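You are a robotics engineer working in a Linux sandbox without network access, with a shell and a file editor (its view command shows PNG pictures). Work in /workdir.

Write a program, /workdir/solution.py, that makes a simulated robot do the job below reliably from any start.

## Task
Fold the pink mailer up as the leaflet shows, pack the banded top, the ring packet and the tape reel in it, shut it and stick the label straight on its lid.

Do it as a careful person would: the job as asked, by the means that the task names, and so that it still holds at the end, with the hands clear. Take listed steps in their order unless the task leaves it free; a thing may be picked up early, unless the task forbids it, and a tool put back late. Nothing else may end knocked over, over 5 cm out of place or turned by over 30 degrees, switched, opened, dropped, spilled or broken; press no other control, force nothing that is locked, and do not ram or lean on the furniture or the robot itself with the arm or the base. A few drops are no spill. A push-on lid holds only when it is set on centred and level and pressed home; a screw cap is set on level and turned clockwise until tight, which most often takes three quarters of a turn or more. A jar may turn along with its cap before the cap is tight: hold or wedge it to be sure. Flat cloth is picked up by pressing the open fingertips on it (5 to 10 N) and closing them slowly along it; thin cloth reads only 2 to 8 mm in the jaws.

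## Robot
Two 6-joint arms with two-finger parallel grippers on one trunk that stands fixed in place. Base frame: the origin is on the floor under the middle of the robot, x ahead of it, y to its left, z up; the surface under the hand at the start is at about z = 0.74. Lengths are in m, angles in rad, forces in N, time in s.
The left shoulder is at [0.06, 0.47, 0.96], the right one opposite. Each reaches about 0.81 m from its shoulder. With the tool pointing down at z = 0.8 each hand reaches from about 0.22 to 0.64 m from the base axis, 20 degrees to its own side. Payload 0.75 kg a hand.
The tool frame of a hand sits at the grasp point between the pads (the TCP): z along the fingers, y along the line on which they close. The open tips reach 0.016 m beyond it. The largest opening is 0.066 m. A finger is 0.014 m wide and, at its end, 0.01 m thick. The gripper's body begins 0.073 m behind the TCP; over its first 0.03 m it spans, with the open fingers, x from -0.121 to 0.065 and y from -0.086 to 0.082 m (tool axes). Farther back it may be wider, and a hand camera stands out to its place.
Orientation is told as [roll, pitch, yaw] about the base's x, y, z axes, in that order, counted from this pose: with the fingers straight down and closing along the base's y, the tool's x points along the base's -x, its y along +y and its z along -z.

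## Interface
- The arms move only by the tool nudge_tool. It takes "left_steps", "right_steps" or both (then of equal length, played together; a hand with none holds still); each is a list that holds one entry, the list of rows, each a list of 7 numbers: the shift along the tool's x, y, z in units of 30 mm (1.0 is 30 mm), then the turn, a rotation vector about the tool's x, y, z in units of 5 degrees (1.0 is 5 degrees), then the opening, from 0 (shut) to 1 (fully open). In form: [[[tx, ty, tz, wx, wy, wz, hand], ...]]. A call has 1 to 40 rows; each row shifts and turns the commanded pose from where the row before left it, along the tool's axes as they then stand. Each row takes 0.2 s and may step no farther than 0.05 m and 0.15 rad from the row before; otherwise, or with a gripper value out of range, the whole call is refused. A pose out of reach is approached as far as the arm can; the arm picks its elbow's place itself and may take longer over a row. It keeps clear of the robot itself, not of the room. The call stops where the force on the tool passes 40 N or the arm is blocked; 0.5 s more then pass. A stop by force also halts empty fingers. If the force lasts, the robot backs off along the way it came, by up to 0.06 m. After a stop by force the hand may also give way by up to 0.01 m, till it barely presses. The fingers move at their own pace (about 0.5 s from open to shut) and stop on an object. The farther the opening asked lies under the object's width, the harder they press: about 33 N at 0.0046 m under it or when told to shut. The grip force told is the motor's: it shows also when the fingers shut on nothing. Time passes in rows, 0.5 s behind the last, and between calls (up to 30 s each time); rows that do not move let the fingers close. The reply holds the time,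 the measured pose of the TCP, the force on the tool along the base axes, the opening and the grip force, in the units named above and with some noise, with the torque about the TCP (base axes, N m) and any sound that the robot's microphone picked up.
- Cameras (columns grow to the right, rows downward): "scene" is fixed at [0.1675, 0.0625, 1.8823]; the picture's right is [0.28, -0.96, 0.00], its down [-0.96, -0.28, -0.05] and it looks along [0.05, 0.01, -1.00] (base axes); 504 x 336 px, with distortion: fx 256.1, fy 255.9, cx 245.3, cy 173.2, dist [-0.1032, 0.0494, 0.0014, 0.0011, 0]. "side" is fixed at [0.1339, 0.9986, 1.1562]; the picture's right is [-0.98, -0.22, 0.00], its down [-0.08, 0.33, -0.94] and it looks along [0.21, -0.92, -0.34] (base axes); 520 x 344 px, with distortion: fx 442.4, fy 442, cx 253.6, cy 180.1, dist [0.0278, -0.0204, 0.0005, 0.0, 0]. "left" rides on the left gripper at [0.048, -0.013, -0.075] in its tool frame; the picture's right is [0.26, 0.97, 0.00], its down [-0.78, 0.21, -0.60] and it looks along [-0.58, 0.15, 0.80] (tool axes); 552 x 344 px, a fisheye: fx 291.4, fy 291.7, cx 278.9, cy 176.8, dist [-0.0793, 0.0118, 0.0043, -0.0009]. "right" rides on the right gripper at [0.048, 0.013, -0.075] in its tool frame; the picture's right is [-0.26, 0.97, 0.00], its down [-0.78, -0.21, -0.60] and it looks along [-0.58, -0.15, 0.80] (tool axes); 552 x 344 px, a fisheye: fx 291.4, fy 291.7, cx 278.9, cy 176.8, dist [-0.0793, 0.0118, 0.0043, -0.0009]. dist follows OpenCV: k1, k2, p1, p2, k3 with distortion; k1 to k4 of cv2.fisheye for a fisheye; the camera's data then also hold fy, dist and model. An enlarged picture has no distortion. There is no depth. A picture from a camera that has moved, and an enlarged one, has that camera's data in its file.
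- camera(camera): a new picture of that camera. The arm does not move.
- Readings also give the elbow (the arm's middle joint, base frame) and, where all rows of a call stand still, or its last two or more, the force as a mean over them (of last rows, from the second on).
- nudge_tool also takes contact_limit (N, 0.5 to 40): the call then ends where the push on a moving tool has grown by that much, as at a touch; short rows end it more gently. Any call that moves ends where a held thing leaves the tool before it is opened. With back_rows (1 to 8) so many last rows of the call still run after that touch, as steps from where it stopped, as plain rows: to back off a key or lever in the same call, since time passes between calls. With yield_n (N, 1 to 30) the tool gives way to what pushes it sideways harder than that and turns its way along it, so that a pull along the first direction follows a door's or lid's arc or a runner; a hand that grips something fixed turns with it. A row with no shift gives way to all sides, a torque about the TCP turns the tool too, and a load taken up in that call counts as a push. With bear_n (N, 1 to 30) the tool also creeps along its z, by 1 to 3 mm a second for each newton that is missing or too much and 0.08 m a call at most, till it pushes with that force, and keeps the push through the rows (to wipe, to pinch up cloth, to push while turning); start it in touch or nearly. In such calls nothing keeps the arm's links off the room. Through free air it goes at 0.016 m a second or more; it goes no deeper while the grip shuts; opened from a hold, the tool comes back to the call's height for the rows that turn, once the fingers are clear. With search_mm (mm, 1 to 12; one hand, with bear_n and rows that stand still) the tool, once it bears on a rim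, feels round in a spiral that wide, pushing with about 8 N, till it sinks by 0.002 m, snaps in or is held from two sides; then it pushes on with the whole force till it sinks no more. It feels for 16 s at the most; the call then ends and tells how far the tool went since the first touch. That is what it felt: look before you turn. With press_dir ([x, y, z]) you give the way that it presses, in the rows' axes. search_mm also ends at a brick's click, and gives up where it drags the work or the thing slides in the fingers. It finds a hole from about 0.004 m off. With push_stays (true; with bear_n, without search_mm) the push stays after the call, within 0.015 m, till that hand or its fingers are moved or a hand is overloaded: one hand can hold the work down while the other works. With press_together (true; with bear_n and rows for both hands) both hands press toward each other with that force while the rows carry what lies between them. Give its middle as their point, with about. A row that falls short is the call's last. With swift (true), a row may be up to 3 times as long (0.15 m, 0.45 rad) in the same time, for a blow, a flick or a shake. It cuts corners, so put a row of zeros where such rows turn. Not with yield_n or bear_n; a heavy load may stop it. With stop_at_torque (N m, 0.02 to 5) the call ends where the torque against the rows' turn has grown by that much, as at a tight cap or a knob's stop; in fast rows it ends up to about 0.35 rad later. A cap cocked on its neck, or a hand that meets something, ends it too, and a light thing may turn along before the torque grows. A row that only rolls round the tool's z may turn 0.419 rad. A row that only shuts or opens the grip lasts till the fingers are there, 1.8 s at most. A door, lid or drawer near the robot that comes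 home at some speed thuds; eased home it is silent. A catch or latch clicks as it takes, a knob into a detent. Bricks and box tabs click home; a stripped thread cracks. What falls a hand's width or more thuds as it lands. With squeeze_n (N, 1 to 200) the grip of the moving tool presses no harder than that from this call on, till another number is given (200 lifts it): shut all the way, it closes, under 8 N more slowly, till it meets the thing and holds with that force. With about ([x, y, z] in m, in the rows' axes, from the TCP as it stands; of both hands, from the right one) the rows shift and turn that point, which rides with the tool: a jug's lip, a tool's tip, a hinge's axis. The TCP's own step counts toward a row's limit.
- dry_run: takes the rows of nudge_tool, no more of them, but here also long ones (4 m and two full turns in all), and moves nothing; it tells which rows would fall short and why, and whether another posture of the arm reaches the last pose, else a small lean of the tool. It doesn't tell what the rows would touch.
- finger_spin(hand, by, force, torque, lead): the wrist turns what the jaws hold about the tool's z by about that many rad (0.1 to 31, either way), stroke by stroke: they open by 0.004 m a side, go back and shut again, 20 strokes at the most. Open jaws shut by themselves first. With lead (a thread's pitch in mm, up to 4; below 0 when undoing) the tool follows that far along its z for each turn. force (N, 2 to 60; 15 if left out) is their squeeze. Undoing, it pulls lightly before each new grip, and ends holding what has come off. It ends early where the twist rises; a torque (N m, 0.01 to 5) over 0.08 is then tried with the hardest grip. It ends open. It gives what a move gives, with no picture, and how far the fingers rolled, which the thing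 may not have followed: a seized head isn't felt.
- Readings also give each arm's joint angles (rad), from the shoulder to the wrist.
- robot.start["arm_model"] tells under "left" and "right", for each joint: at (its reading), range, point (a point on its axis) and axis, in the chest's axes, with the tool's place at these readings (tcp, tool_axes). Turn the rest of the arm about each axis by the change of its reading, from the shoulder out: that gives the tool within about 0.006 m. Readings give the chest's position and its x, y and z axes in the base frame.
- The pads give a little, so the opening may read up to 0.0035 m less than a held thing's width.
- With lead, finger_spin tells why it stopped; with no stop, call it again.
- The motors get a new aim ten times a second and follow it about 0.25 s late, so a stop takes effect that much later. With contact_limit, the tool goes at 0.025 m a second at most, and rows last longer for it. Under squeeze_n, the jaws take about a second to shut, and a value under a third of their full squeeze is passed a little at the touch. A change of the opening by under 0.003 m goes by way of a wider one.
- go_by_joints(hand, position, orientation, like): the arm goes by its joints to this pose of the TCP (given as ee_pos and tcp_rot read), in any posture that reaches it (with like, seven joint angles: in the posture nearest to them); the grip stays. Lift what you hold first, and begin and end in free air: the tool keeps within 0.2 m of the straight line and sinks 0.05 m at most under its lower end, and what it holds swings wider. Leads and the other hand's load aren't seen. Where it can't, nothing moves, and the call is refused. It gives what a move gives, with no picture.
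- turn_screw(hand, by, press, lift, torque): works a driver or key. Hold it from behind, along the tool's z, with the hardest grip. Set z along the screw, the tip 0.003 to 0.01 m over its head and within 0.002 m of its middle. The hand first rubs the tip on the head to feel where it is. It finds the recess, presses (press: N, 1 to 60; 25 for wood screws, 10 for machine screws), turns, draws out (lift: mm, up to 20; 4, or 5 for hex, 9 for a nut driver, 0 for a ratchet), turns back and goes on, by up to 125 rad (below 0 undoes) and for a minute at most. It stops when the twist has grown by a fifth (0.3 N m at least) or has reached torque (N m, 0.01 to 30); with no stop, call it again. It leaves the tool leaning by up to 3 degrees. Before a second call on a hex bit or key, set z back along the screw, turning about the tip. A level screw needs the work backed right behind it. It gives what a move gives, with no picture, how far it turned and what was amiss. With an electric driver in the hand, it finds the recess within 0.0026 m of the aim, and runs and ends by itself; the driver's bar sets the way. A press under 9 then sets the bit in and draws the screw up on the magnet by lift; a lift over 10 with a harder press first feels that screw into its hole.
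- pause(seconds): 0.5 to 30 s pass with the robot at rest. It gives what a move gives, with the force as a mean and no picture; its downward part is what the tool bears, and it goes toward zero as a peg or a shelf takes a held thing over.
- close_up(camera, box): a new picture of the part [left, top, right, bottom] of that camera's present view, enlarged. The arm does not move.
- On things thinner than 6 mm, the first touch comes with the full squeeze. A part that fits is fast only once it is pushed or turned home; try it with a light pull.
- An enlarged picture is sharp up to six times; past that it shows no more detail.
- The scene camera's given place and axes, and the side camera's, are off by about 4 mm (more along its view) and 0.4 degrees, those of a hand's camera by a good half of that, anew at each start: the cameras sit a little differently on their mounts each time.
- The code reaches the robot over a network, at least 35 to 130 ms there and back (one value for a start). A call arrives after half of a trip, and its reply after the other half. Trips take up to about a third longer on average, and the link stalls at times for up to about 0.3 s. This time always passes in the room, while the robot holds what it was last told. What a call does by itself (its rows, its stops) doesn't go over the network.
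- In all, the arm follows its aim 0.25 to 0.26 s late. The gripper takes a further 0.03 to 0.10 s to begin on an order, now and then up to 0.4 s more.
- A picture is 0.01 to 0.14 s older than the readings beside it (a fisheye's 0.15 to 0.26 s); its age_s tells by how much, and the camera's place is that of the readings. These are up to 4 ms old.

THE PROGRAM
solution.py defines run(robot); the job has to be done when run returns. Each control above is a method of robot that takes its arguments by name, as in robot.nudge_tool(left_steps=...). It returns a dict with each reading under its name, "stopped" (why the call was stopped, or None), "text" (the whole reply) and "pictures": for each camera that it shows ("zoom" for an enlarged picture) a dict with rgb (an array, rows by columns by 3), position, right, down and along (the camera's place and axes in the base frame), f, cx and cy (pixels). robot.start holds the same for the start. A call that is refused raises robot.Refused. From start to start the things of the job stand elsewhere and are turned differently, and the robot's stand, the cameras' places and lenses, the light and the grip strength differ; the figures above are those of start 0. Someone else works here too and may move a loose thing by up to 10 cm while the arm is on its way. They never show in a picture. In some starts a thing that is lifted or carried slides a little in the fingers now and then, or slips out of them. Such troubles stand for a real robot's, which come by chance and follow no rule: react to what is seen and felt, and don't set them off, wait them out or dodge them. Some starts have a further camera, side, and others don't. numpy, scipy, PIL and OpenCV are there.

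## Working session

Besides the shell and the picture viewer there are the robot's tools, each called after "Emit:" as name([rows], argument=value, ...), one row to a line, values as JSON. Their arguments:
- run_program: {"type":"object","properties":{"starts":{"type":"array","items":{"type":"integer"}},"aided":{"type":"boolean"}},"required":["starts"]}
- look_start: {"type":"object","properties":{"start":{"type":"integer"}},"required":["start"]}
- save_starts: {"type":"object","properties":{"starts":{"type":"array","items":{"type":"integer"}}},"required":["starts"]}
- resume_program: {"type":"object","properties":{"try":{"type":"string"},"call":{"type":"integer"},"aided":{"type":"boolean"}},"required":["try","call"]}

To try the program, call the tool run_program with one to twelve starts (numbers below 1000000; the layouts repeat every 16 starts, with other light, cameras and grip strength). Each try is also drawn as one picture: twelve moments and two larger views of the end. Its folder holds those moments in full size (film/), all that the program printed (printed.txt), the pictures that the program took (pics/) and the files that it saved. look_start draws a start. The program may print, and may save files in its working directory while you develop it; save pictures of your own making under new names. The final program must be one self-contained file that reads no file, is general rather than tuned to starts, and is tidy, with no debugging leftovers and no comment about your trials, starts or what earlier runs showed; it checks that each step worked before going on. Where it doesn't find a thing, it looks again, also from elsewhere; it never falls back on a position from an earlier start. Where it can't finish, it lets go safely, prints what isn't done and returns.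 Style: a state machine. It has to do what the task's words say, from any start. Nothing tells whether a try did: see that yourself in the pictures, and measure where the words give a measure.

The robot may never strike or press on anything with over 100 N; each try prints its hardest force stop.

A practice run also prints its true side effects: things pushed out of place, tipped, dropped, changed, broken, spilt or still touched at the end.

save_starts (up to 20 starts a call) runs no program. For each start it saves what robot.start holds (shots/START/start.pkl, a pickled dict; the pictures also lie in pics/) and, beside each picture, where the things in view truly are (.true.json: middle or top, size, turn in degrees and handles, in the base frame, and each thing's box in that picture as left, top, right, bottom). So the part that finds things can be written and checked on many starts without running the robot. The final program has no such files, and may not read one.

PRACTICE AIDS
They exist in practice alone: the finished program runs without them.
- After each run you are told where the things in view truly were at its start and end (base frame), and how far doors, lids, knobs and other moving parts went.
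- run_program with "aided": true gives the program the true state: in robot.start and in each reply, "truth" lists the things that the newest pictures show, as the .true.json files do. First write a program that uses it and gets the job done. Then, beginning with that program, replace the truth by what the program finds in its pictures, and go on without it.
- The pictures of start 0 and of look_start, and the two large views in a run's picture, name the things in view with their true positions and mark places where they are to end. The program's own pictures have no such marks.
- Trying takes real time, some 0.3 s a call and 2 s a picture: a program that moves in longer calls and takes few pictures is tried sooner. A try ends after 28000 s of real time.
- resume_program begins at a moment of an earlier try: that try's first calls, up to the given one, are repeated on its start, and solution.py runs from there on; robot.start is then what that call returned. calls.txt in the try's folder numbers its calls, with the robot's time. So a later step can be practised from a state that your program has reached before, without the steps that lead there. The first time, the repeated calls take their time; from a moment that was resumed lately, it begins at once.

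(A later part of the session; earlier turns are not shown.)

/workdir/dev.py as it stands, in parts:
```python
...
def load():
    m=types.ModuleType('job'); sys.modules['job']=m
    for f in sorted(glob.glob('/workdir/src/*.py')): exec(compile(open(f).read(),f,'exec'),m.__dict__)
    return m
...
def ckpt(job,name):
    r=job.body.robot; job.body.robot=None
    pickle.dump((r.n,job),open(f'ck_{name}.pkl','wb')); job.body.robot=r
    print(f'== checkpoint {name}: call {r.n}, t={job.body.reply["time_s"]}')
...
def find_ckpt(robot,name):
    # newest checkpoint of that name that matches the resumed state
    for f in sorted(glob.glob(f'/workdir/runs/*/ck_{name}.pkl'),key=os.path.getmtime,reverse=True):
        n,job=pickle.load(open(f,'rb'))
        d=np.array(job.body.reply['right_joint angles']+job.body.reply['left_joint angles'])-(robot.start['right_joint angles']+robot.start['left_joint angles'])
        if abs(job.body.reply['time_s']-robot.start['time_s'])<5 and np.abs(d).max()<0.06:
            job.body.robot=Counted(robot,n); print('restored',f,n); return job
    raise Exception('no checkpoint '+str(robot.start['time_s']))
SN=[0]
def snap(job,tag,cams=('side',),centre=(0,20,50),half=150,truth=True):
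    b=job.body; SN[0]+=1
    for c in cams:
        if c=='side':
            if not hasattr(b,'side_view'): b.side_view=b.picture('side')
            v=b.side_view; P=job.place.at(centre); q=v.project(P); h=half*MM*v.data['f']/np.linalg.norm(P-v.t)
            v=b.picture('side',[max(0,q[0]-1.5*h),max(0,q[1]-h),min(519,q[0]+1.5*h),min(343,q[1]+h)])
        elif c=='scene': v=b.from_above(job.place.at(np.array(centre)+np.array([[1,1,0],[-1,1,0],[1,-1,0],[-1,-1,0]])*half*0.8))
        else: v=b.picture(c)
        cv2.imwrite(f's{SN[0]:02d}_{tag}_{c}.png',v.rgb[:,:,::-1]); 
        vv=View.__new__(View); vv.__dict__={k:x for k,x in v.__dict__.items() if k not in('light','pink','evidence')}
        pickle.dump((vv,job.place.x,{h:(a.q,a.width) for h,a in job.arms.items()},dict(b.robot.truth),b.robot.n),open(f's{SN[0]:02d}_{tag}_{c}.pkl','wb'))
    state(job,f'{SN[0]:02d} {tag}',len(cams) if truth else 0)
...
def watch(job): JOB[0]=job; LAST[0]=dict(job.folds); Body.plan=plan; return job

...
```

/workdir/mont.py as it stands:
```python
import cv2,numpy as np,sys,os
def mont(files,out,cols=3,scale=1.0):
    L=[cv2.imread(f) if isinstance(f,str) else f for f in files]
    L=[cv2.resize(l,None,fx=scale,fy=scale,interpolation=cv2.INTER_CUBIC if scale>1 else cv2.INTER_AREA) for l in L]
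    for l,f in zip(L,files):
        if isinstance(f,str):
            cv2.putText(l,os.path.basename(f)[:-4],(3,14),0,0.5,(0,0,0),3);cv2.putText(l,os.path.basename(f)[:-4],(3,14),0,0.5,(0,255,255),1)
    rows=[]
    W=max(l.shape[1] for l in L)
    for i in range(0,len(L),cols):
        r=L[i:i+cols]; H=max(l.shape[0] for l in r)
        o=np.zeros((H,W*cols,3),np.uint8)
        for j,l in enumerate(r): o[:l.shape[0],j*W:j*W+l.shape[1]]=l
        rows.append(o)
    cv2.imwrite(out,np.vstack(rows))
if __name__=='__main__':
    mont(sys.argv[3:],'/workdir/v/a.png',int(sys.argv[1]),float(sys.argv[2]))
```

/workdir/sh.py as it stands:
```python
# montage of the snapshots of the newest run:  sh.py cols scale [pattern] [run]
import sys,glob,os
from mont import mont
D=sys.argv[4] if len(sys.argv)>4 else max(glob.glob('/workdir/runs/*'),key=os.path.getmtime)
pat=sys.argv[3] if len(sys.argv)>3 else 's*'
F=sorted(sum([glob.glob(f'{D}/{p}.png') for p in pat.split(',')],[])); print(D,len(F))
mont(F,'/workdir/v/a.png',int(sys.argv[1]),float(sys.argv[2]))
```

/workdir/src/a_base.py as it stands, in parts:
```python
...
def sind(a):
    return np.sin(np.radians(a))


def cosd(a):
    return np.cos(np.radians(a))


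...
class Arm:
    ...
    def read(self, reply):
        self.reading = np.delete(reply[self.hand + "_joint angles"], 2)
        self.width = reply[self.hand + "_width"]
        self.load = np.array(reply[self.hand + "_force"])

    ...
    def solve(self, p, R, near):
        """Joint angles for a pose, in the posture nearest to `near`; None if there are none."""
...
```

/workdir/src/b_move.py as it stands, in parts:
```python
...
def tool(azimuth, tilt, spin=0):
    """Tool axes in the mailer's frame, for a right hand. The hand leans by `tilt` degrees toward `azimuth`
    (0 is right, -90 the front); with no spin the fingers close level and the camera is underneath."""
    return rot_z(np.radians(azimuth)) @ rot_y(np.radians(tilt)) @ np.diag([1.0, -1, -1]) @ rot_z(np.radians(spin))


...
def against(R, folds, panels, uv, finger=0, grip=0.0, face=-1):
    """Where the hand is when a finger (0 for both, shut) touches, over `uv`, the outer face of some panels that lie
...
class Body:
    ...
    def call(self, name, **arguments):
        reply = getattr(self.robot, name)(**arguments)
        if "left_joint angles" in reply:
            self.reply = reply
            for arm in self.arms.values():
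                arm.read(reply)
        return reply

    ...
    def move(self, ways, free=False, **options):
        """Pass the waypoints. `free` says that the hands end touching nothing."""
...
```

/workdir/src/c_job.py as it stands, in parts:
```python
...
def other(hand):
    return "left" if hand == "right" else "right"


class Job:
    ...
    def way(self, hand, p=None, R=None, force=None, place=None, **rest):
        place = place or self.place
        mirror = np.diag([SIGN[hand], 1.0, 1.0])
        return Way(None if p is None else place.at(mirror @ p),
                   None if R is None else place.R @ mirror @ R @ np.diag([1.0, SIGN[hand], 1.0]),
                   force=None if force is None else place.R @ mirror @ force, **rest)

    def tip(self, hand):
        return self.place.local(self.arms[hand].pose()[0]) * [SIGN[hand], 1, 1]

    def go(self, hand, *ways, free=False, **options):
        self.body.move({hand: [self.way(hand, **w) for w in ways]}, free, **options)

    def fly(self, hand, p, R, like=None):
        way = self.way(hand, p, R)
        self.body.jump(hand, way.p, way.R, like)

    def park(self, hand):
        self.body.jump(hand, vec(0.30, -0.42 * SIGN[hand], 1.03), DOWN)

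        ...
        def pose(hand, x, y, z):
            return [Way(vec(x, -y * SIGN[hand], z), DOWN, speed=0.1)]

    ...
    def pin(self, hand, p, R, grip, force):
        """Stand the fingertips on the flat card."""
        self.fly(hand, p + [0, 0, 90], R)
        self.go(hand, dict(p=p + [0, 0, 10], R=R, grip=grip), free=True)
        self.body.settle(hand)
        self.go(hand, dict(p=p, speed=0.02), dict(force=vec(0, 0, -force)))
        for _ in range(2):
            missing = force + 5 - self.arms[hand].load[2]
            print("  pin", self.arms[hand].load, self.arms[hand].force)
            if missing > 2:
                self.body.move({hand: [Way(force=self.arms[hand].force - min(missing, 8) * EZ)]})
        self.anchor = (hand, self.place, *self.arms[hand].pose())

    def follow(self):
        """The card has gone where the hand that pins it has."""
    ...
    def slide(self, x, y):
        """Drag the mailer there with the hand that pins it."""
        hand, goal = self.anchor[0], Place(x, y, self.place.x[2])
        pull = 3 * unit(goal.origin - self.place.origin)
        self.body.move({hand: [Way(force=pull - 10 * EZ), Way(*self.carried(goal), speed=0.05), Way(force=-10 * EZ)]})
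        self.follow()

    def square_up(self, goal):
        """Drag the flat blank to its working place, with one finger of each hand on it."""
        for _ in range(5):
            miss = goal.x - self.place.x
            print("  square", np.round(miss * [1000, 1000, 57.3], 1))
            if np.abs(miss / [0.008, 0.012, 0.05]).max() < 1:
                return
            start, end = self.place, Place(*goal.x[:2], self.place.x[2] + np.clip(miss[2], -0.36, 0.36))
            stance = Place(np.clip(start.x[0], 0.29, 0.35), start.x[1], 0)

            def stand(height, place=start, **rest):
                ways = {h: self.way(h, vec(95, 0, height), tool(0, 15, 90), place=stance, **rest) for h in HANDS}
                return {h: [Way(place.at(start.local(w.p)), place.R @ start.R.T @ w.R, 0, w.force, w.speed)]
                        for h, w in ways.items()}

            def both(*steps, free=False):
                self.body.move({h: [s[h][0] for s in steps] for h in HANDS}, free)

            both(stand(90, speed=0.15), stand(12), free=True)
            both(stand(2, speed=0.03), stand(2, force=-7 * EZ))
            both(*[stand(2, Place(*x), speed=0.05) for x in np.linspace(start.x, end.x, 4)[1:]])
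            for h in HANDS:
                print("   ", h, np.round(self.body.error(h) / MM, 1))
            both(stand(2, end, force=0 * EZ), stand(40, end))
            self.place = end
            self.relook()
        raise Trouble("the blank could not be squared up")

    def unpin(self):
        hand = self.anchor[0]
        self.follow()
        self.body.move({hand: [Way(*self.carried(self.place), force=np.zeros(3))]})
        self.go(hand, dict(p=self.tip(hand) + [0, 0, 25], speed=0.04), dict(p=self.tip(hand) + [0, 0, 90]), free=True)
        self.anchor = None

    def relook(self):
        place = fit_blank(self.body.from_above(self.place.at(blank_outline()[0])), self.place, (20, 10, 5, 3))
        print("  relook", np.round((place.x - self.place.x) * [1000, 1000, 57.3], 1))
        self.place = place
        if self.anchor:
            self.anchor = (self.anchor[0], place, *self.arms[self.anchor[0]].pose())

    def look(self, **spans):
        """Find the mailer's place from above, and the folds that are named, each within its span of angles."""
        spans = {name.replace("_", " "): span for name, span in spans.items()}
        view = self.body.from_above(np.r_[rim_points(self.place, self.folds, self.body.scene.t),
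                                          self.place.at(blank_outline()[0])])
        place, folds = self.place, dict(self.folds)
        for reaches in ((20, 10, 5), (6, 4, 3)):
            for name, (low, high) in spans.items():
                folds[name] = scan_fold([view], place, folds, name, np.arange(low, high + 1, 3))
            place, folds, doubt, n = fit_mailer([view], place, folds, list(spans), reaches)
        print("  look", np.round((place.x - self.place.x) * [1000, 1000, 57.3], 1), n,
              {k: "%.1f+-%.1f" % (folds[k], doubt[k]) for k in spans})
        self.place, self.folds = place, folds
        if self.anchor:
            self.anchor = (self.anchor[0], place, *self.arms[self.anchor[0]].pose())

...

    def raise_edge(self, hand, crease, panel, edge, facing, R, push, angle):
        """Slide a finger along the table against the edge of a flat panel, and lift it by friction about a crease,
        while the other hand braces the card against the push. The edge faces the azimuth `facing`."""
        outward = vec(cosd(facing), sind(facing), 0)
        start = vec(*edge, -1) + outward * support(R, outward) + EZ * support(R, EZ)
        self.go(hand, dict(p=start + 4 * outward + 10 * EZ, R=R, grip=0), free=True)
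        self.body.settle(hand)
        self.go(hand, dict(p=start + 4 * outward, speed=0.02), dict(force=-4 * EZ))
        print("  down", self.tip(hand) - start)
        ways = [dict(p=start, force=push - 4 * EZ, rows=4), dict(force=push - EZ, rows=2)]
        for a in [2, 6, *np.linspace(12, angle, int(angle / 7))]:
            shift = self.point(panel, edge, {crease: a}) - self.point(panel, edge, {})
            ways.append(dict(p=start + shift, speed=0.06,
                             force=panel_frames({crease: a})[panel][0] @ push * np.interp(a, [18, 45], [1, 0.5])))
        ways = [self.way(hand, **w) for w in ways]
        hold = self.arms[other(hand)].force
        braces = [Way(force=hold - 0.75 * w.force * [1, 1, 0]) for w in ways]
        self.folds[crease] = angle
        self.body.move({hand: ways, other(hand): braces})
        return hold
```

Emit:
resume_program(try="021_start5", call=52, aided=true)

```text
start 5: the program crashed; ended at 119 s after 28 calls; force stops 0; side effects: order box left inner is still touched; picture: runs/031_start5/film.png
truly, at the start (base frame, m): pink mailer middle [0.334, 0.048, 0.741], turned -101.0 degrees; banded top middle [0.447, 0.372, 0.757], turned -83.0 degrees; pink mailer inside top [0.338, 0.047, 0.743], turned -101.0 degrees; ring packet middle [0.372, 0.389, 0.757], turned -95.0 degrees; tape reel middle [0.304, 0.341, 0.757], turned -87.0 degrees; label middle [0.325, -0.325, 0.815], turned -90.0 degrees; small green board middle [0.378, 0.369, 0.744], turned -87.0 degrees; pink mailer left inner wall middle [0.373, 0.243, 0.741], turned to 0.0 degrees (shut 90.0, open 0.0); pink mailer left wall top middle [0.365, 0.205, 0.741], turned to 0.0 degrees (shut 90.0, open 0.0); pink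 mailer right outer wall middle [0.31, -0.07, 0.741], turned to -0.0 degrees (shut 90.0, open 0.0); pink mailer right front ear middle [0.232, -0.035, 0.741], turned to -0.0 degrees (shut 90.0, open 0.0); pink mailer right wall top middle [0.302, -0.109, 0.741], turned to 0.0 degrees (shut 90.0, open 0.0); pink mailer front wall middle [0.25, 0.065, 0.741], turned to -0.0 degrees (shut 90.0, open 0.0); pink mailer left outer wall middle [0.357, 0.166, 0.741], turned to -0.0 degrees (shut 90.0, open 0.0); pink mailer right back ear middle [0.396, -0.068, 0.741], turned to 0.0 degrees (shut 90.0, open 0.0); pink mailer right inner wall middle [0.295, -0.147, 0.741], turned to 0.0 degrees (shut 90.0, open 0.0)
truly, at the end (base frame, m): pink mailer middle [0.303, 0.024, 0.742], turned -91.0 degrees; banded top middle [0.447, 0.372, 0.757], turned -83.0 degrees; pink mailer inside top [0.307, 0.024, 0.743], turned -91.0 degrees; ring packet middle [0.372, 0.389, 0.757], turned -95.0 degrees; tape reel middle [0.304, 0.341, 0.757], turned -87.0 degrees; label middle [0.325, -0.325, 0.815], turned -90.0 degrees; pink mailer left inner wall middle [0.308, 0.223, 0.741], turned to 0.6 degrees (shut 90.0, open 0.0); pink mailer left wall top middle [0.307, 0.184, 0.741], turned to -0.6 degrees (shut 90.0, open 0.0); pink mailer left outer wall middle [0.306, 0.144, 0.742], turned to -0.0 degrees (shut 90.0, open 0.0); pink mailer left front ear middle [0.222, 0.128, 0.742], turned to 0.6 degrees (shut 90.0, open 0.0); pink mailer left back ear middle [0.389, 0.124, 0.749], turned to 0.0 degrees (shut 90.0, open 0.0); pink mailer right outer wall middle [0.3, -0.095, 0.742], turned to 0.2 degrees (shut 90.0, open 0.0); pink mailer right wall top middle [0.299, -0.135, 0.742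], turned to 0.2 degrees (shut 90.0, open 0.0); pink mailer right back ear middle [0.384, -0.079, 0.749], turned to -0.0 degrees (shut 90.0, open 0.0); pink mailer right inner wall middle [0.298, -0.174, 0.742], turned to 0.2 degrees (shut 90.0, open 0.0); small green board middle [0.378, 0.369, 0.744], turned -87.0 degrees
truly, parts that move: pink mailer left inner wall turns from 90 (shut) to 0 (open) degrees: 0 at the start, -0.2 to 0.6 on the way, 0.6 at the end; pink mailer left wall top turns from 90 (shut) to 0 (open) degrees: 0 at the start, -0.6 to 0.1 on the way, -0.6 at the end; pink mailer right outer wall turns from 90 (shut) to 0 (open) degrees: -0 at the start, -0 to 0.2 on the way, 0.2 at the end; pink mailer right front ear turns from 90 (shut) to 0 (open) degrees: -0 at the start, -0 to -0 on the way, 0 at the end; pink mailer right wall top turns from 90 (shut) to 0 (open) degrees: 0 at the start, 0 to 0.2 on the way, 0.2 at the end; pink mailer front wall turns from 90 (shut) to 0 (open) degrees: -0 at the start, -0 to 0.1 on the way, 0 at the end; pink mailer left outer wall turns from 90 (shut) to 0 (open) degrees: -0 at the start, -0 to -0 on the way, -0 at the end; pink mailer right back ear turns from 90 (shut) to 0 (open) degrees: 0 at the start, 0 to 0 on the way, -0 at the end
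restored /workdir/runs/021_start5/ck_square.pkl 52
  pin [-4.3  7.1 27.3] [  0.   0. -20.]
  pin [-4.3  7.1 27.3] [  0.   0. -20.]
  look [ 2.2  0.6 -0.8] 309 {}
== checkpoint pinned: call 59, t=82.3
  down [ 1.935  5.184 -0.233]
  [64] near: r:fing-right wing=-0
[66] 01 up: L[ 2 -6 5] e[ 1 2 -1] F[-9 -6 29] w0 R[ 89 153 122] e[ 1 -2 -3] F[-8 11 1] w0  BW=44 L=14 RLW=10 | box [-4 -5  1] yaw -0.1 tilt 0
  pin [-1.2  2.4 27.2] [  0.   0. -14.]
  pin [-1.2  2.4 27.2] [  0.   0. -14.]
  look [ 1.3 -1.5  0.1] 286 {'back': '10.4+-0.3'}
[75] 02 free: L[-198 -2 3] e[-1 -1 0] F[-2 -1 27] w52 R[198 118 171] e[1 0 1] F[-3 4 -2] w0  RLW=1 | box [-6 -6  2] yaw 1.0 tilt 0
== checkpoint back1: call 75, t=108.3
  [77] near: r:fing-right wing=0
[78] 03 fork: L[-198 -2 3] e[-2 -1 0] F[-2 -1 27] w52 R[ 96 169 38] e[ 1 -1 -2] F[ 4 -6 4] w66  BW=12 L=-1 RLW=1 | box [-6 -6  2] yaw 1.0 tilt 0
  [79] near: r:fing-right wing=0
[80] 04 a90: L[-198 -2 3] e[-2 -1 0] F[-2 -1 27] w52 R[112 18 127] e[0 0 0] F[-3 7 -4] w66  LFE=1 LIW=1 LWT=-1 | box [-5 -6  2] yaw 1.0 tilt 0
Traceback (most recent call last):
  File "solution.py", line 32, in run
    job.go(h,*[fork(x) for x in np.linspace(lo,hi,8)],free=True)
    ~~~~~~^^^^^^^^^^^^^^^^^^^^^^^^^^^^^^^^^^^^^^^^^^^^^^^^^^^^^^
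  File "/workdir/src/c_job.py", line 30, in go
    self.body.move({hand: [self.way(hand, **w) for w in ways]}, free, **options)
    ~~~~~~~~~~~~~~^^^^^^^^^^^^^^^^^^^^^^^^^^^^^^^^^^^^^^^^^^^^^^^^^^^^^^^^^^^^^^
  File "/workdir/src/b_move.py", line 105, in move
    steps = self.plan(ways)
  File "/workdir/dev.py", line 68, in plan
    steps=_plan(self,ways); job=JOB[0]
  File "/workdir/src/b_move.py", line 98, in plan
    raise Trouble("the %s hand cannot follow its path at waypoint %d" % (h, i))
job.Trouble: the right hand cannot follow its path at waypoint 2
```

```bash
cd /workdir; python sh.py 2 0.9 's*'; cat > kq.py <<'E'
# offline: joint angles along a list of poses
import sys; sys.path.insert(0,'/workdir')
from dev import *
def offline(path):
    n,job=pickle.load(open(path,'rb')); return job
def show(job,h,ws,near=None):
    a=job.arms[h]; q=vec(1,0.5,1.5,0,1,0) if near is None else near
    lo,hi=Arm.LOW.copy(),Arm.HIGH.copy(); Arm.LOW=lo-9; Arm.HIGH=hi+9
    for w in ws:
        W=job.way(h,**w); q1=a.solve(W.p,W.R,q)
        print(np.round(w['p']).astype(int),None if q1 is None else (np.round(q1,2),'LIMIT' if (q1<lo).any() or (q1>hi).any() else ''))
        if q1 is not None: q=q1
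    Arm.LOW,Arm.HIGH=lo,hi
E
cat > t2.py <<'E'
from kq import *
job=offline('runs/031_start5/ck_back1.pkl')
G=['right wing','lid']
def fork(ang,u=112,az=0,tilt=60):
    R=tool(az,tilt,np.clip(90-ang,-40,80))
    return dict(p=against(R,{'back':ang},G,(u,175),-1,1),R=R,grip=1)
show(job,'right',[fork(a) for a in (10,30,50,70,90,110,130,146)])
E
python t2.py
```

```text
/workdir/runs/031_start5 4
[ 96 170  39] (array([ 0.46,  0.84,  1.61,  1.56,  0.87, -0.91]), '')
[ 98 147  79] (array([ 0.48,  0.69,  1.73,  1.56,  0.86, -1.23]), '')
[101 111 111] (array([ 0.51,  0.54,  1.89,  1.59,  0.83, -1.59]), '')
[106  66 128] (array([ 0.57,  0.41,  2.06,  1.68,  0.8 , -2.  ]), '')
[112  17 127] (array([ 0.64,  0.33,  2.23,  1.82,  0.77, -2.47]), '')
[118 -24 111] (array([ 0.71,  0.31,  2.36,  2.02,  0.78, -3.01]), '')
[123 -56  81] (array([0.79, 0.39, 2.45, 2.23, 0.84, 2.72]), '')
[123 -79  56] (array([0.86, 0.48, 2.49, 2.39, 0.92, 2.58]), '')
```

View /workdir/v/a.png

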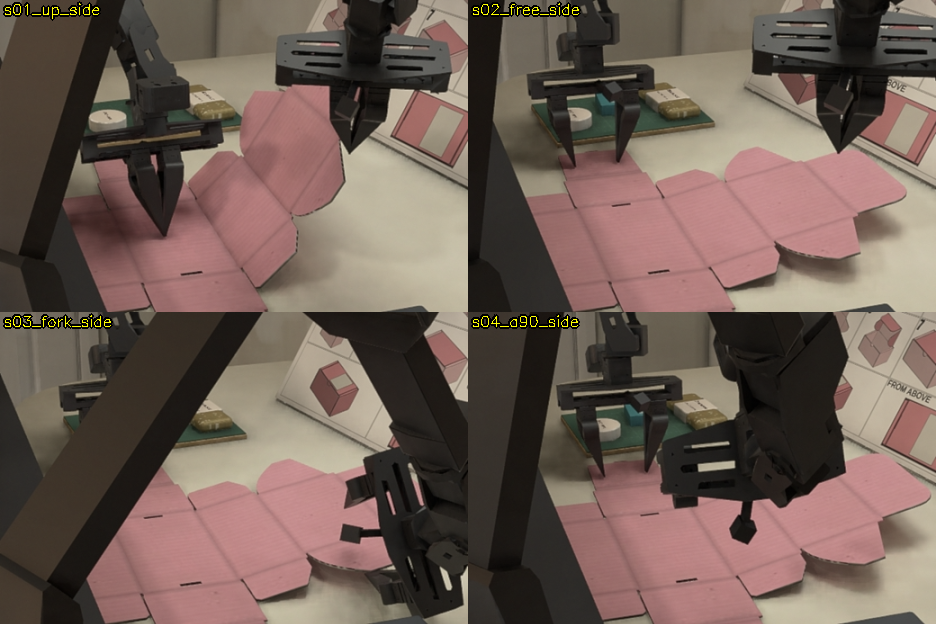

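```bash
cd /workdir; cat > solution.py <<'E'
import sys; sys.path.insert(0,'/workdir')
from dev import *
def run(robot):
    job=watch(find_ckpt(robot,'back1'))
    b=job.body; h='right'; l='left'; a=job.arms[h]
    def fork(ang):
        R=tool(0,60,np.interp(ang,[10,146],[80,-35])); grip=np.interp(ang,[100,146],[1,0.6])
        return dict(p=against(R,{'back':ang},['lid'],(60,49+np.interp(ang,[30,100],[122,102])),-1,grip),R=R,grip=grip)
    a0=job.folds['back']
    w=fork(a0-4); w['p'][2]=max(w['p'][2],41)
    job.fly(h,vec(200,100,200),w['R'],vec(0.5,0.8,1.6,-1.6,-0.9,2.2))
    job.go(h,dict(w,p=w['p']+[95,0,30]),dict(w,p=w['p']+[90,0,0]),dict(w,speed=0.05),free=True)
    snap(job,'fork',centre=(0,60,90),half=160)
    for lo,hi in ((a0+5,45),(55,90),(100,146)):
        job.folds['back']=hi
        job.go(h,*[fork(x) for x in np.linspace(lo,hi,5)],free=True)
        snap(job,'a%d'%hi,cams=('side','scene') if hi>100 else ('side',),centre=(0,30,90),half=160)
    b.call('pause',seconds=20)
    job.folds['back']=80
    job.go(h,*[fork(x) for x in np.linspace(135,68,5)],free=True)
    w=fork(68)
    job.go(h,dict(p=w['p']-110*w['R'][:,2]),free=True)
    job.look(back=(50,110),lid=(-10,30))
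    snap(job,'free',cams=('side','scene'),centre=(0,60,90),half=160)
    ckpt(job,'back2')
E
```

```text
(no output)
```

Emit:
resume_program(try="031_start5", call=75, aided=true)

```text
start 5: the program crashed; ended at 103 s after 0 calls; force stops 2, the hardest at 40 N; side effects: order box left inner is still touched; picture: runs/032_start5/film.png
truly, at the start (base frame, m): pink mailer middle [0.334, 0.048, 0.741], turned -101.0 degrees; banded top middle [0.447, 0.372, 0.757], turned -83.0 degrees; pink mailer inside top [0.338, 0.047, 0.743], turned -101.0 degrees; ring packet middle [0.372, 0.389, 0.757], turned -95.0 degrees; tape reel middle [0.304, 0.341, 0.757], turned -87.0 degrees; label middle [0.325, -0.325, 0.815], turned -90.0 degrees; small green board middle [0.378, 0.369, 0.744], turned -87.0 degrees; pink mailer left inner wall middle [0.373, 0.243, 0.741], turned to 0.0 degrees (shut 90.0, open 0.0); pink mailer left wall top middle [0.365, 0.205, 0.741], turned to 0.0 degrees (shut 90.0, open 0.0); pink mailer right outer wall middle [0.31, -0.07, 0.741], turned to -0.0 degrees (shut 90.0, open 0.0); pink mailer right front ear middle [0.232, -0.035, 0.741], turned to -0.0 degrees (shut 90.0, open 0.0); pink mailer right wall top middle [0.302, -0.109, 0.741], turned to 0.0 degrees (shut 90.0, open 0.0); pink mailer front wall middle [0.25, 0.065, 0.741], turned to -0.0 degrees (shut 90.0, open 0.0); pink mailer left outer wall middle [0.357, 0.166, 0.741], turned to -0.0 degrees (shut 90.0, open 0.0); pink mailer right back ear middle [0.396, -0.068, 0.741], turned to 0.0 degrees (shut 90.0, open 0.0); pink mailer right inner wall middle [0.295, -0.147, 0.741], turned to 0.0 degrees (shut 90.0, open 0.0)
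truly, at the end (base frame, m): pink mailer middle [0.294, 0.031, 0.742], turned -92.0 degrees; banded top middle [0.447, 0.372, 0.757], turned -83.0 degrees; pink mailer inside top [0.298, 0.031, 0.743], turned -92.0 degrees; ring packet middle [0.372, 0.389, 0.757], turned -95.0 degrees; tape reel middle [0.304, 0.341, 0.757], turned -87.0 degrees; label middle [0.325, -0.325, 0.815], turned -90.0 degrees; pink mailer left inner wall middle [0.3, 0.23, 0.741], turned to 0.4 degrees (shut 90.0, open 0.0); pink mailer left wall top middle [0.299, 0.191, 0.741], turned to -0.4 degrees (shut 90.0, open 0.0); pink mailer right lid wing middle [0.459, -0.072, 0.742], turned to 0.1 degrees (shut 90.0, open 0.0); pink mailer left outer wall middle [0.298, 0.151, 0.741], turned to -0.0 degrees (shut 90.0, open 0.0); pink mailer tuck flap middle [0.544, 0.024, 0.742], turned to 0.0 degrees (shut 90.0, open 0.0); pink mailer lid middle [0.464, 0.026, 0.742], turned to -0.0 degrees (shut 90.0, open 0.0); pink mailer left back ear middle [0.381, 0.13, 0.742], turned to 0.0 degrees (shut 90.0, open 0.0); pink mailer left front ear middle [0.213, 0.135, 0.742], turned to 0.1 degrees (shut 90.0, open 0.0); pink mailer right back ear middle [0.375, -0.073, 0.742], turned to 0.0 degrees (shut 90.0, open 0.0); small green board middle [0.378, 0.369, 0.744], turned -87.0 degrees
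truly, parts that move: pink mailer left inner wall turns from 90 (shut) to 0 (open) degrees: 0 at the start, 0 to 0.4 on the way, 0.4 at the end; pink mailer left wall top turns from 90 (shut) to 0 (open) degrees: 0 at the start, -0.4 to 0.1 on the way, -0.4 at the end; pink mailer right outer wall turns from 90 (shut) to 0 (open) degrees: -0 at the start, -0 to 0.1 on the way, 0 at the end; pink mailer right front ear turns from 90 (shut) to 0 (open) degrees: -0 at the start, -0 to -0 on the way, 0 at the end; pink mailer right wall top turns from 90 (shut) to 0 (open) degrees: 0 at the start, 0 to 0.1 on the way, 0.1 at the end; pink mailer front wall turns from 90 (shut) to 0 (open) degrees: -0 at the start, -0 to 0.1 on the way, 0.1 at the end; pink mailer left outer wall turns from 90 (shut) to 0 (open) degrees: -0 at the start, -0 to -0 on the way, -0 at the end; pink mailer right back ear turns from 90 (shut) to 0 (open) degrees: 0 at the start, 0 to 0 on the way, 0 at the end
Traceback (most recent call last):
  File "solution.py", line 4, in run
    job=watch(find_ckpt(robot,'back1'))
              ~~~~~~~~~^^^^^^^^^^^^^^^
  File "/workdir/dev.py", line 37, in find_ckpt
    raise Exception('no checkpoint '+str(robot.start['time_s']))
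Exception: no checkpoint 103.0
```

```bash
cd /workdir; sed -n 50,80p runs/032_start5/calls.txt | cut -c1-160; sed -n 50,80p runs/031_start5/calls.txt | cut -c1-100 | paste - - - -; cat runs/031_start5/log.txt | tr -s ' '
```

```text
50 71.5 s nudge_tool
51 73.0 s nudge_tool
52 72.9 s close_up
53 74.7 s go_by_joints
54 76.8 s go_by_joints
55 78.6 s nudge_tool
56 79.4 s nudge_tool
57 80.1 s nudge_tool
58 82.5 s nudge_tool
59 82.6 s close_up
60 84.7 s go_by_joints
61 86.3 s nudge_tool
62 87.1 s nudge_tool
63 88.5 s nudge_tool
64 90.0 s nudge_tool
65 90.0 s camera
66 90.1 s close_up
67 91.3 s nudge_tool
68 92.9 s nudge_tool
69 95.3 s nudge_tool
70 98.5 s go_by_joints
71 100.0 s nudge_tool
72 100.8 s nudge_tool
73 102.8 s nudge_tool
74 102.8 s close_up
75 103.0 s close_up
50 71.5 s nudge_tool	51 73.0 s nudge_tool	52 72.9 s close_up	53 74.7 s go_by_joints
54 76.8 s go_by_joints	55 78.6 s nudge_tool	56 79.4 s nudge_tool	57 80.1 s nudge_tool
58 82.3 s nudge_tool	59 82.4 s close_up	60 84.5 s go_by_joints	61 86.3 s nudge_tool
62 87.2 s nudge_tool	63 88.6 s nudge_tool	64 93.6 s nudge_tool	65 93.7 s camera
66 93.7 s close_up	67 96.6 s nudge_tool	68 98.4 s nudge_tool	69 100.8 s nudge_tool
70 104.0 s go_by_joints	71 105.6 s nudge_tool	72 106.3 s nudge_tool	73 108.3 s nudge_tool
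74 108.4 s close_up	75 108.6 s close_up	76 110.6 s go_by_joints	77 113.2 s nudge_tool
78 113.3 s close_up	79 118.6 s nudge_tool	80 118.6 s close_up	
53 go_by_joints t=74.7 l p[291 132 792] F[ 0 0 -7] w0.4 r p[ 305 -414 1047] F[5 2 1] w0.0
54 go_by_joints t=76.8 l p[293 41 846] F[-3 5 0] w0.4 r p[ 304 -415 1047] F[6 2 1] w0.0
55 nudge_tool t=78.6 l p[288 37 766] F[-4 5 3] w0.4 r p[ 304 -415 1047] F[5 1 1] w0.0
56 nudge_tool t=79.4 l p[288 34 766] F[-4 4 4] w0.4 r p[ 304 -415 1047] F[4 2 1] w0.0
57 nudge_tool t=80.1 l p[289 36 766] F[-2 0 -3] w0.4 r p[ 303 -415 1047] F[4 2 1] w0.0
58 nudge_tool t=82.3 l p[290 35 757] F[-4 7 27] w0.4 r p[ 303 -415 1047] F[5 1 0] w0.0
60 go_by_joints t=84.5 l p[290 35 757] F[-3 5 27] w0.4 r p[501 -72 842] F[-7 -5 2] w0.0
61 nudge_tool t=86.3 l p[290 35 757] F[-5 7 26] w0.4 r p[514 -70 767] F[-8 -7 3] w0.0
62 nudge_tool t=87.2 l p[290 35 757] F[-5 8 27] w0.4 r p[516 -71 768] F[ 0 2 -1] w0.0
63 nudge_tool t=88.6 l p[290 35 757] F[-6 6 25] w0.4 r p[517 -72 757] F[-9 -8 8] w0.0
64 nudge_tool t=93.6 l p[291 34 757] F[-5 9 29] w0.4 r p[450 -70 879] F[11 7 1] w0.0
67 nudge_tool t=96.6 l p[291 34 757] F[-4 7 27] w0.4 r p[ 416 -180 926] F[ 8 6 -2] w0.0
68 nudge_tool t=98.4 l p[292 32 757] F[-3 4 3] w0.4 r p[ 415 -181 926] F[ 6 5 -3] w0.0
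69 nudge_tool t=100.8 l p[295 34 844] F[ 0 0 -6] w0.4 r p[ 415 -181 926] F[ 6 4 -2] w0.0
70 go_by_joints t=104.0 l p[309 229 845] F[ 5 -5 -2] w0.4 r p[ 415 -182 926] F[ 6 4 -2] w0.0
71 nudge_tool t=105.6 l p[308 229 768] F[ 1 -2 3] w52.5 r p[ 415 -181 927] F[ 4 5 -2] w0.0
72 nudge_tool t=106.3 l p[307 229 767] F[ 4 -3 -2] w52.5 r p[ 415 -181 927] F[ 4 4 -3] w0.0
73 nudge_tool t=108.3 l p[306 230 758] F[-1 2 27] w52.3 r p[ 414 -181 927] F[ 4 3 -2] w0.0
76 go_by_joints t=110.6 l p[306 230 758] F[ 0 3 27] w52.3 r p[ 467 -150 852] F[-6 -2 3] w0.0
77 nudge_tool t=113.2 l p[306 230 758] F[-1 2 27] w52.3 r p[468 -90 786] F[-6 -4 4] w66.1
79 nudge_tool t=118.6 l p[306 230 758] F[-1 2 27] w52.3 r p[ 317 -102 875] F[ 7 3 -4] w66.1
```

```bash
cd /workdir; python - <<'E'
s=open('src/c_job.py').read()
a=s.index('        for _ in range(2):\n            missing'); b=s.index('        self.anchor = (hand, self.place, *self.arms[hand].pose())\n\n    def follow')
s=s[:a]+s[b:]
s=s.replace("hold - 0.75 * w.force","hold - 0.5 * w.force")
s=s.replace('''        print("  down", self.tip(hand) - start)
''','')
a=s.index('    def relook'); b=s.index('    def look(')
s=s[:a]+s[b:]
s=s.replace("self.relook()","self.look()")
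s+='''
    def let_go(self, hand, hold, *points):
        """Take a hand off the card by way of some points, and end the other hand's bracing."""
        self.body.move({hand: [self.way(hand, p, force=np.zeros(3)) for p in points], other(hand): [Way(force=hold)]})

    # -- the back and front walls

    def pin_flap(self):
        self.pin("left", vec(205, 0, 3.5), tool(0, 8, 180), 0.8, 12)

    def catch_back(self):
        """Lift the lid and the back wall off the table."""
        self.park("right")
        self.pin("left", vec(0, -5, 6), tool(0, 33), 0, 18)
        self.look(back=(0, 30))
        R = tool(-20, 22)
        self.fly("right", vec(90, 205, 90), R)
        hold = self.raise_edge("right", "back", "right wing", (85, 205.6), 69.7, R, -9.5 * vec(cosd(68), sind(68), 0), 54)
        self.folds["back"] = 15
        self.let_go("right", hold, self.tip("right") + [20, 25, -10], vec(200, 120, 170))
        self.unpin()

    def crease_back(self, angle):
        """Take the lid between the open fingers from the side and fold the back wall over to this angle."""
        def fork(a):
            R, grip = tool(0, 60, np.interp(a, [10, 146], [80, -35])), np.interp(a, [100, 146], [1, 0.6])
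            p = against(R, {"back": a}, ["lid"], (60, np.interp(a, [30, 100], [171, 151])), -1, grip)
            return dict(p=np.maximum(p, [-np.inf, -np.inf, 41]), R=R, grip=grip)

        rest = self.folds["back"]
        entry = fork(rest - 10)
        self.fly("right", vec(200, 100, 200), entry["R"], vec(0.5, 0.8, 1.6, -1.6, -0.9, 2.2))
        self.go("right", dict(entry, p=entry["p"] + [95, 0, 30]), dict(entry, p=entry["p"] + [90, 0, 0]),
                dict(entry, speed=0.05), free=True)
        self.folds["back"] = angle
        self.go("right", *[fork(a) for a in np.linspace(rest, angle, 14)], free=True)
        snap(self, "over", ("side", "scene"))
        self.body.call("pause", seconds=20)
        self.folds["back"] = 80
        leave = fork(68)
        self.go("right", *[fork(a) for a in np.linspace(angle, 68, 7)[1:]], free=True)
        self.go("right", dict(p=leave["p"] - 110 * leave["R"][:, 2]), free=True)
'''
open('src/c_job.py','w').write(s)
s=open('dev.py').read()
s+='\nJ.snap=snap\n'
s=s.replace("def snap(job,tag,cams=('side',),centre=(0,20,50),half=150,truth=True):\n    b=job.body; SN[0]+=1","def snap(job,tag,cams=('side',),centre=(0,20,70),half=150,truth=True):\n    b=job.body; SN[0]+=1\n    cams=[c for c in cams if c!='side' or getattr(job,'has_side',True)]")
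open('dev.py','w').write(s)
E
cat > solution.py <<'E'
import sys; sys.path.insert(0,'/workdir')
from dev import *
def run(robot):
    job=watch(find_ckpt(robot,'square'))
    job.catch_back()
    job.pin_flap()
    job.look(back=(0,50))
    ckpt(job,'back1')
    job.crease_back(146)
    job.look(back=(50,110),lid=(-10,30))
    snap(job,'free',cams=('side','scene'))
    ckpt(job,'back2')
E
```

```text
(no output)
```

Emit:
resume_program(try="021_start5", call=52, aided=true)

```text
start 5: the program ran to its end; ended at 148 s after 30 calls; force stops 0; side effects: order box front is still touched; order box left inner is still touched; picture: runs/033_start5/film.png
truly, at the start (base frame, m): pink mailer middle [0.334, 0.048, 0.741], turned -101.0 degrees; banded top middle [0.447, 0.372, 0.757], turned -83.0 degrees; pink mailer inside top [0.338, 0.047, 0.743], turned -101.0 degrees; ring packet middle [0.372, 0.389, 0.757], turned -95.0 degrees; tape reel middle [0.304, 0.341, 0.757], turned -87.0 degrees; label middle [0.325, -0.325, 0.815], turned -90.0 degrees; small green board middle [0.378, 0.369, 0.744], turned -87.0 degrees; pink mailer left inner wall middle [0.373, 0.243, 0.741], turned to 0.0 degrees (shut 90.0, open 0.0); pink mailer left wall top middle [0.365, 0.205, 0.741], turned to 0.0 degrees (shut 90.0, open 0.0); pink mailer right outer wall middle [0.31, -0.07, 0.741], turned to -0.0 degrees (shut 90.0, open 0.0); pink mailer right front ear middle [0.232, -0.035, 0.741], turned to -0.0 degrees (shut 90.0, open 0.0); pink mailer right wall top middle [0.302, -0.109, 0.741], turned to 0.0 degrees (shut 90.0, open 0.0); pink mailer front wall middle [0.25, 0.065, 0.741], turned to -0.0 degrees (shut 90.0, open 0.0); pink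 mailer left outer wall middle [0.357, 0.166, 0.741], turned to -0.0 degrees (shut 90.0, open 0.0); pink mailer right back ear middle [0.396, -0.068, 0.741], turned to 0.0 degrees (shut 90.0, open 0.0); pink mailer right inner wall middle [0.295, -0.147, 0.741], turned to 0.0 degrees (shut 90.0, open 0.0)
truly, at the end (base frame, m): pink mailer middle [0.298, 0.027, 0.769], turned -92.0 degrees; banded top middle [0.447, 0.372, 0.757], turned -83.0 degrees; pink mailer inside top [0.302, 0.028, 0.77], turned -92.0 degrees; ring packet middle [0.372, 0.389, 0.757], turned -95.0 degrees; tape reel middle [0.304, 0.341, 0.757], turned -87.0 degrees; label middle [0.325, -0.325, 0.815], turned -90.0 degrees; pink mailer left inner wall middle [0.306, 0.224, 0.741], turned to 4.2 degrees (shut 90.0, open 0.0); pink mailer left wall top middle [0.305, 0.185, 0.742], turned to 4.3 degrees (shut 90.0, open 0.0); pink mailer left outer wall middle [0.303, 0.145, 0.747], turned to 2.7 degrees (shut 90.0, open 0.0); pink mailer right lid wing middle [0.374, -0.05, 0.901], turned to 0.6 degrees (shut 90.0, open 0.0); pink mailer left back ear middle [0.36, 0.131, 0.782], turned to 0.1 degrees (shut 90.0, open 0.0); pink mailer right back ear middle [0.352, -0.068, 0.822], turned to -0.3 degrees (shut 90.0, open 0.0); pink mailer left front ear middle [0.219, 0.132, 0.755], turned to 1.4 degrees (shut 90.0, open 0.0); pink mailer right inner wall middle [0.29, -0.168, 0.804], turned to -0.0 degrees (shut 90.0, open 0.0); pink mailer right wall top middle [0.291, -0.13, 0.798], turned to 0.1 degrees (shut 90.0, open 0.0); small green board middle [0.378, 0.369, 0.744], turned -87.0 degrees
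truly, parts that move: pink mailer left inner wall turns from 90 (shut) to 0 (open) degrees: 0 at the start, -0.2 to 4.2 on the way, 4.2 at the end; pink mailer left wall top turns from 90 (shut) to 0 (open) degrees: 0 at the start, -0.5 to 4.3 on the way, 4.3 at the end; pink mailer right outer wall turns from 90 (shut) to 0 (open) degrees: -0 at the start, -2.3 to -0 on the way, -1.6 at the end; pink mailer right front ear turns from 90 (shut) to 0 (open) degrees: -0 at the start, -0 to -0 on the way, 0 at the end; pink mailer right wall top turns from 90 (shut) to 0 (open) degrees: 0 at the start, 0 to 0.1 on the way, 0.1 at the end; pink mailer front wall turns from 90 (shut) to 0 (open) degrees: -0 at the start, -0 to -0 on the way, 0 at the end; pink mailer left outer wall turns from 90 (shut) to 0 (open) degrees: -0 at the start, -0 to 3.2 on the way, 2.7 at the end; pink mailer right back ear turns from 90 (shut) to 0 (open) degrees: 0 at the start, -6.8 to 0 on the way, -0.3 at the end
restored /workdir/runs/021_start5/ck_square.pkl 52
  look [ 2.1  0.6 -0.8] 308 {'back': '-0.2+-0.2'}
  [63] near: r:fing-right wing=-1
  look [ 0.9 -1.1  0.2] 289 {'back': '10.8+-0.4'}
== checkpoint back1: call 70, t=106.1
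  [72] near: r:fing-right wing=-1
  [73] near: r:rail-plate=-14 r:fing-right wing=-1 r:rail-right wing=6
  [73] right hand out of reach, approached as far as the arm can: row 26 (row 26: the arm would meet the robot's body; short by 0.008 m and 0.07 rad)
[76] 01 over: L[-207 0 3] e[-1 0 0] F[-3 -4 26] w52 R[ 72 -16 72] e[ 6 34 21] F[2 8 5] w44  BW=137 LBE=-4 LIW=4 LOW=3 LWT=4 RBE=-4 RLW=1 ROW=-2 | box [ -7 -12  27] yaw -1.0 tilt 11
  [78] near: r:rail-plate=-7 r:fing-right wing=3 r:rail-right wing=6
  look [1.2 4.5 0.8] 108 {'back': '73.6+-0.5', 'lid': '1.8+-0.7'}
[82] 02 free: L[-202 3 4] e[-1 1 0] F[-4 -3 25] w52 R[161 82 168] e[ 9 18 -4] F[-3 6 -5] w66  LFE=1 LIW=4 LOW=3 LWT=4 RLW=1 | box [ -2 -11  29] yaw -0.8 tilt 11
== checkpoint back2: call 82, t=147.5
```

```bash
cd /workdir; python sh.py 2 0.9 's*'; cat runs/033_start5/log.txt | tr -s ' ' | tail -9
```

```text
/workdir/runs/033_start5 4
67 go_by_joints t=102.7 l p[309 238 844] F[ 6 -4 -4] w0.4 r p[ 413 -181 927] F[ 5 4 -2] w0.0
68 nudge_tool t=104.3 l p[306 240 768] F[ 2 -1 3] w52.5 r p[ 413 -182 927] F[ 5 3 -2] w0.0
69 nudge_tool t=106.1 l p[306 240 758] F[-5 4 23] w52.4 r p[ 412 -182 927] F[ 6 4 -2] w0.0
71 go_by_joints t=109.5 l p[306 240 758] F[-4 4 26] w52.4 r p[ 397 -189 955] F[1 2 2] w0.0
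72 nudge_tool t=114.5 l p[306 240 758] F[-4 3 24] w52.4 r p[462 -37 788] F[-5 -5 5] w65.9
73 nudge_tool t=120.4 l p[306 240 758] F[-4 3 26] w52.4 r p[280 -59 822] F[ 8 -2 5] w44.1
77 pause t=141.2 l p[306 240 758] F[-3 3 25] w52.4 r p[274 -58 819] F[6 0 3] w43.7
78 nudge_tool t=145.5 l p[306 239 758] F[-3 2 24] w52.4 r p[380 -52 860] F[-6 -3 2] w66.0
79 nudge_tool t=147.5 l p[306 239 758] F[-3 4 25] w52.4 r p[ 381 -146 917] F[ 6 3 -5] w66.0
```

View /workdir/v/a.png

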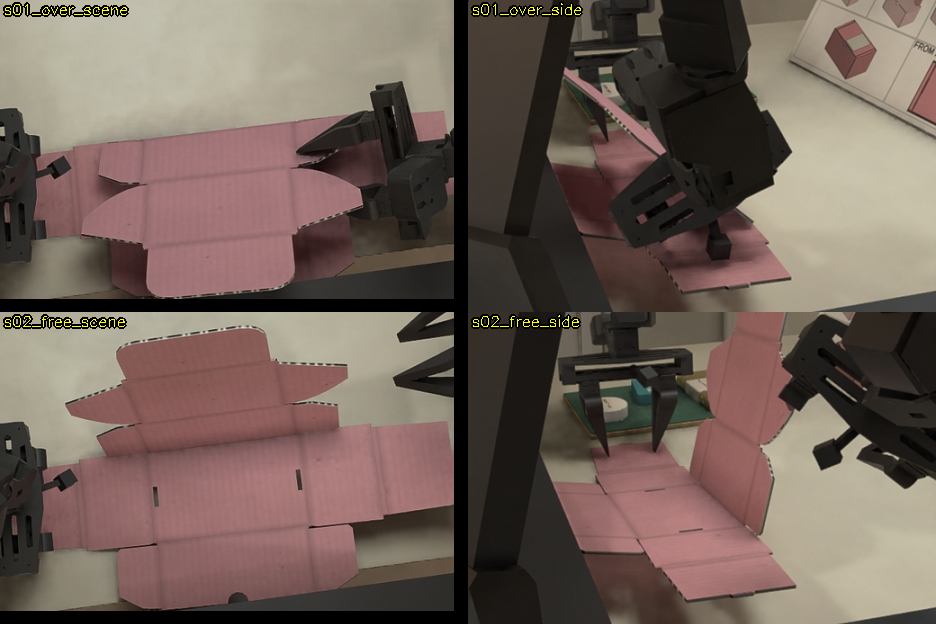

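```bash
cd /workdir; python - <<'E'
s=open('src/c_job.py').read()
s=s.replace('''        self.let_go("right", hold, self.tip("right") + [20, 25, -10], vec(200, 120, 170))
        self.unpin()
''','''        self.let_go("right", hold, self.tip("right") + [20, 25, -10], vec(200, 120, 170))
        self.slide(0.335, self.place.x[1])
        self.unpin()
        self.look(back=(0, 45))
''')
s=s.replace("def raise_edge(self, hand, crease, panel, edge, facing, R, push, angle):","def raise_edge(self, hand, crease, panel, edge, facing, R, push, angle, then=()):")
s=s.replace('''        ways = [self.way(hand, **w) for w in ways]
        hold =''','''        ways = [self.way(hand, **w) for w in ways + [dict(w, force=np.zeros(3), speed=0.06) for w in then]]
        hold =''')
s+='''
    def catch_front(self):
        """Lift the front wall off the table."""
        self.park("right")
        self.pin("left", vec(10, -4, 6), tool(-18, 26, -108), 0, 18)
        self.look(front=(0, 30))
        R = tool(-15, 22, -105)
        self.fly("right", vec(40, -130, 90), R, vec(1, 0.5, 1.5, 0, 1, -2))
        then = [dict(p=against(R, {"front": a}, ["front"], (40, -49 - s))) for a, s in ((66, 64), (76, 58), (86, 54))]
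        hold = self.raise_edge("right", "front", "front", (35, -121.3), -90, R, 9 * vec(-0.2, 1, 0), 56, then)
        snap(self, "front", ("side",))
        self.folds["front"] = 40
        self.let_go("right", hold, self.tip("right") + [10, -50, 5], vec(190, -100, 150))
        self.unpin()
        self.look(front=(0, 70))

    def crease_front(self, angle):
        """Push the front wall over to this angle."""
        def push(a):
            R = tool(*np.array([np.interp(a, [60, 140], x) for x in ((-60, -30), (20, 25), (-150, -120))]))
            return dict(p=against(R, {"front": a}, ["front"], (30, -101)), R=R, speed=0.06)

        rest = self.folds["front"]
        entry = push(rest)
        self.fly("right", entry["p"] + [0, -15, 80], entry["R"], vec(1, 0.5, 1.5, 0, 1, -2))
        self.go("right", dict(entry, p=entry["p"] + [0, -15, 0], grip=0), free=True)
        self.folds["front"] = angle
        self.go("right", *[push(a) for a in np.linspace(rest, angle, 12)], free=True)
        snap(self, "over", ("side", "scene"))
        self.body.call("pause", seconds=20)
        self.folds["front"] = 80
        self.go("right", *[push(a) for a in np.linspace(angle, 65, 7)[1:]], dict(p=vec(60, -110, 110)),
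                dict(p=vec(190, -100, 150)), free=True)
'''
open('src/c_job.py','w').write(s)
E
cat > solution.py <<'E'
import sys; sys.path.insert(0,'/workdir')
from dev import *
def run(robot):
    job=watch(find_ckpt(robot,'square'))
    job.catch_back()
    job.pin_flap()
    ckpt(job,'back1')
    job.crease_back(146)
    job.look(back=(50,110),lid=(-10,30))
    snap(job,'free',cams=('side','scene'))
    job.slide(0.41,job.place.x[1])
    job.unpin()
    job.look(back=(60,100))
    ckpt(job,'back2')
    job.catch_front()
    job.pin_flap()
    ckpt(job,'front1')
    job.crease_front(146)
    job.look(back=(50,110),front=(50,110))
    snap(job,'free',cams=('side','scene'))
    ckpt(job,'front2')
E
```

```text
(no output)
```

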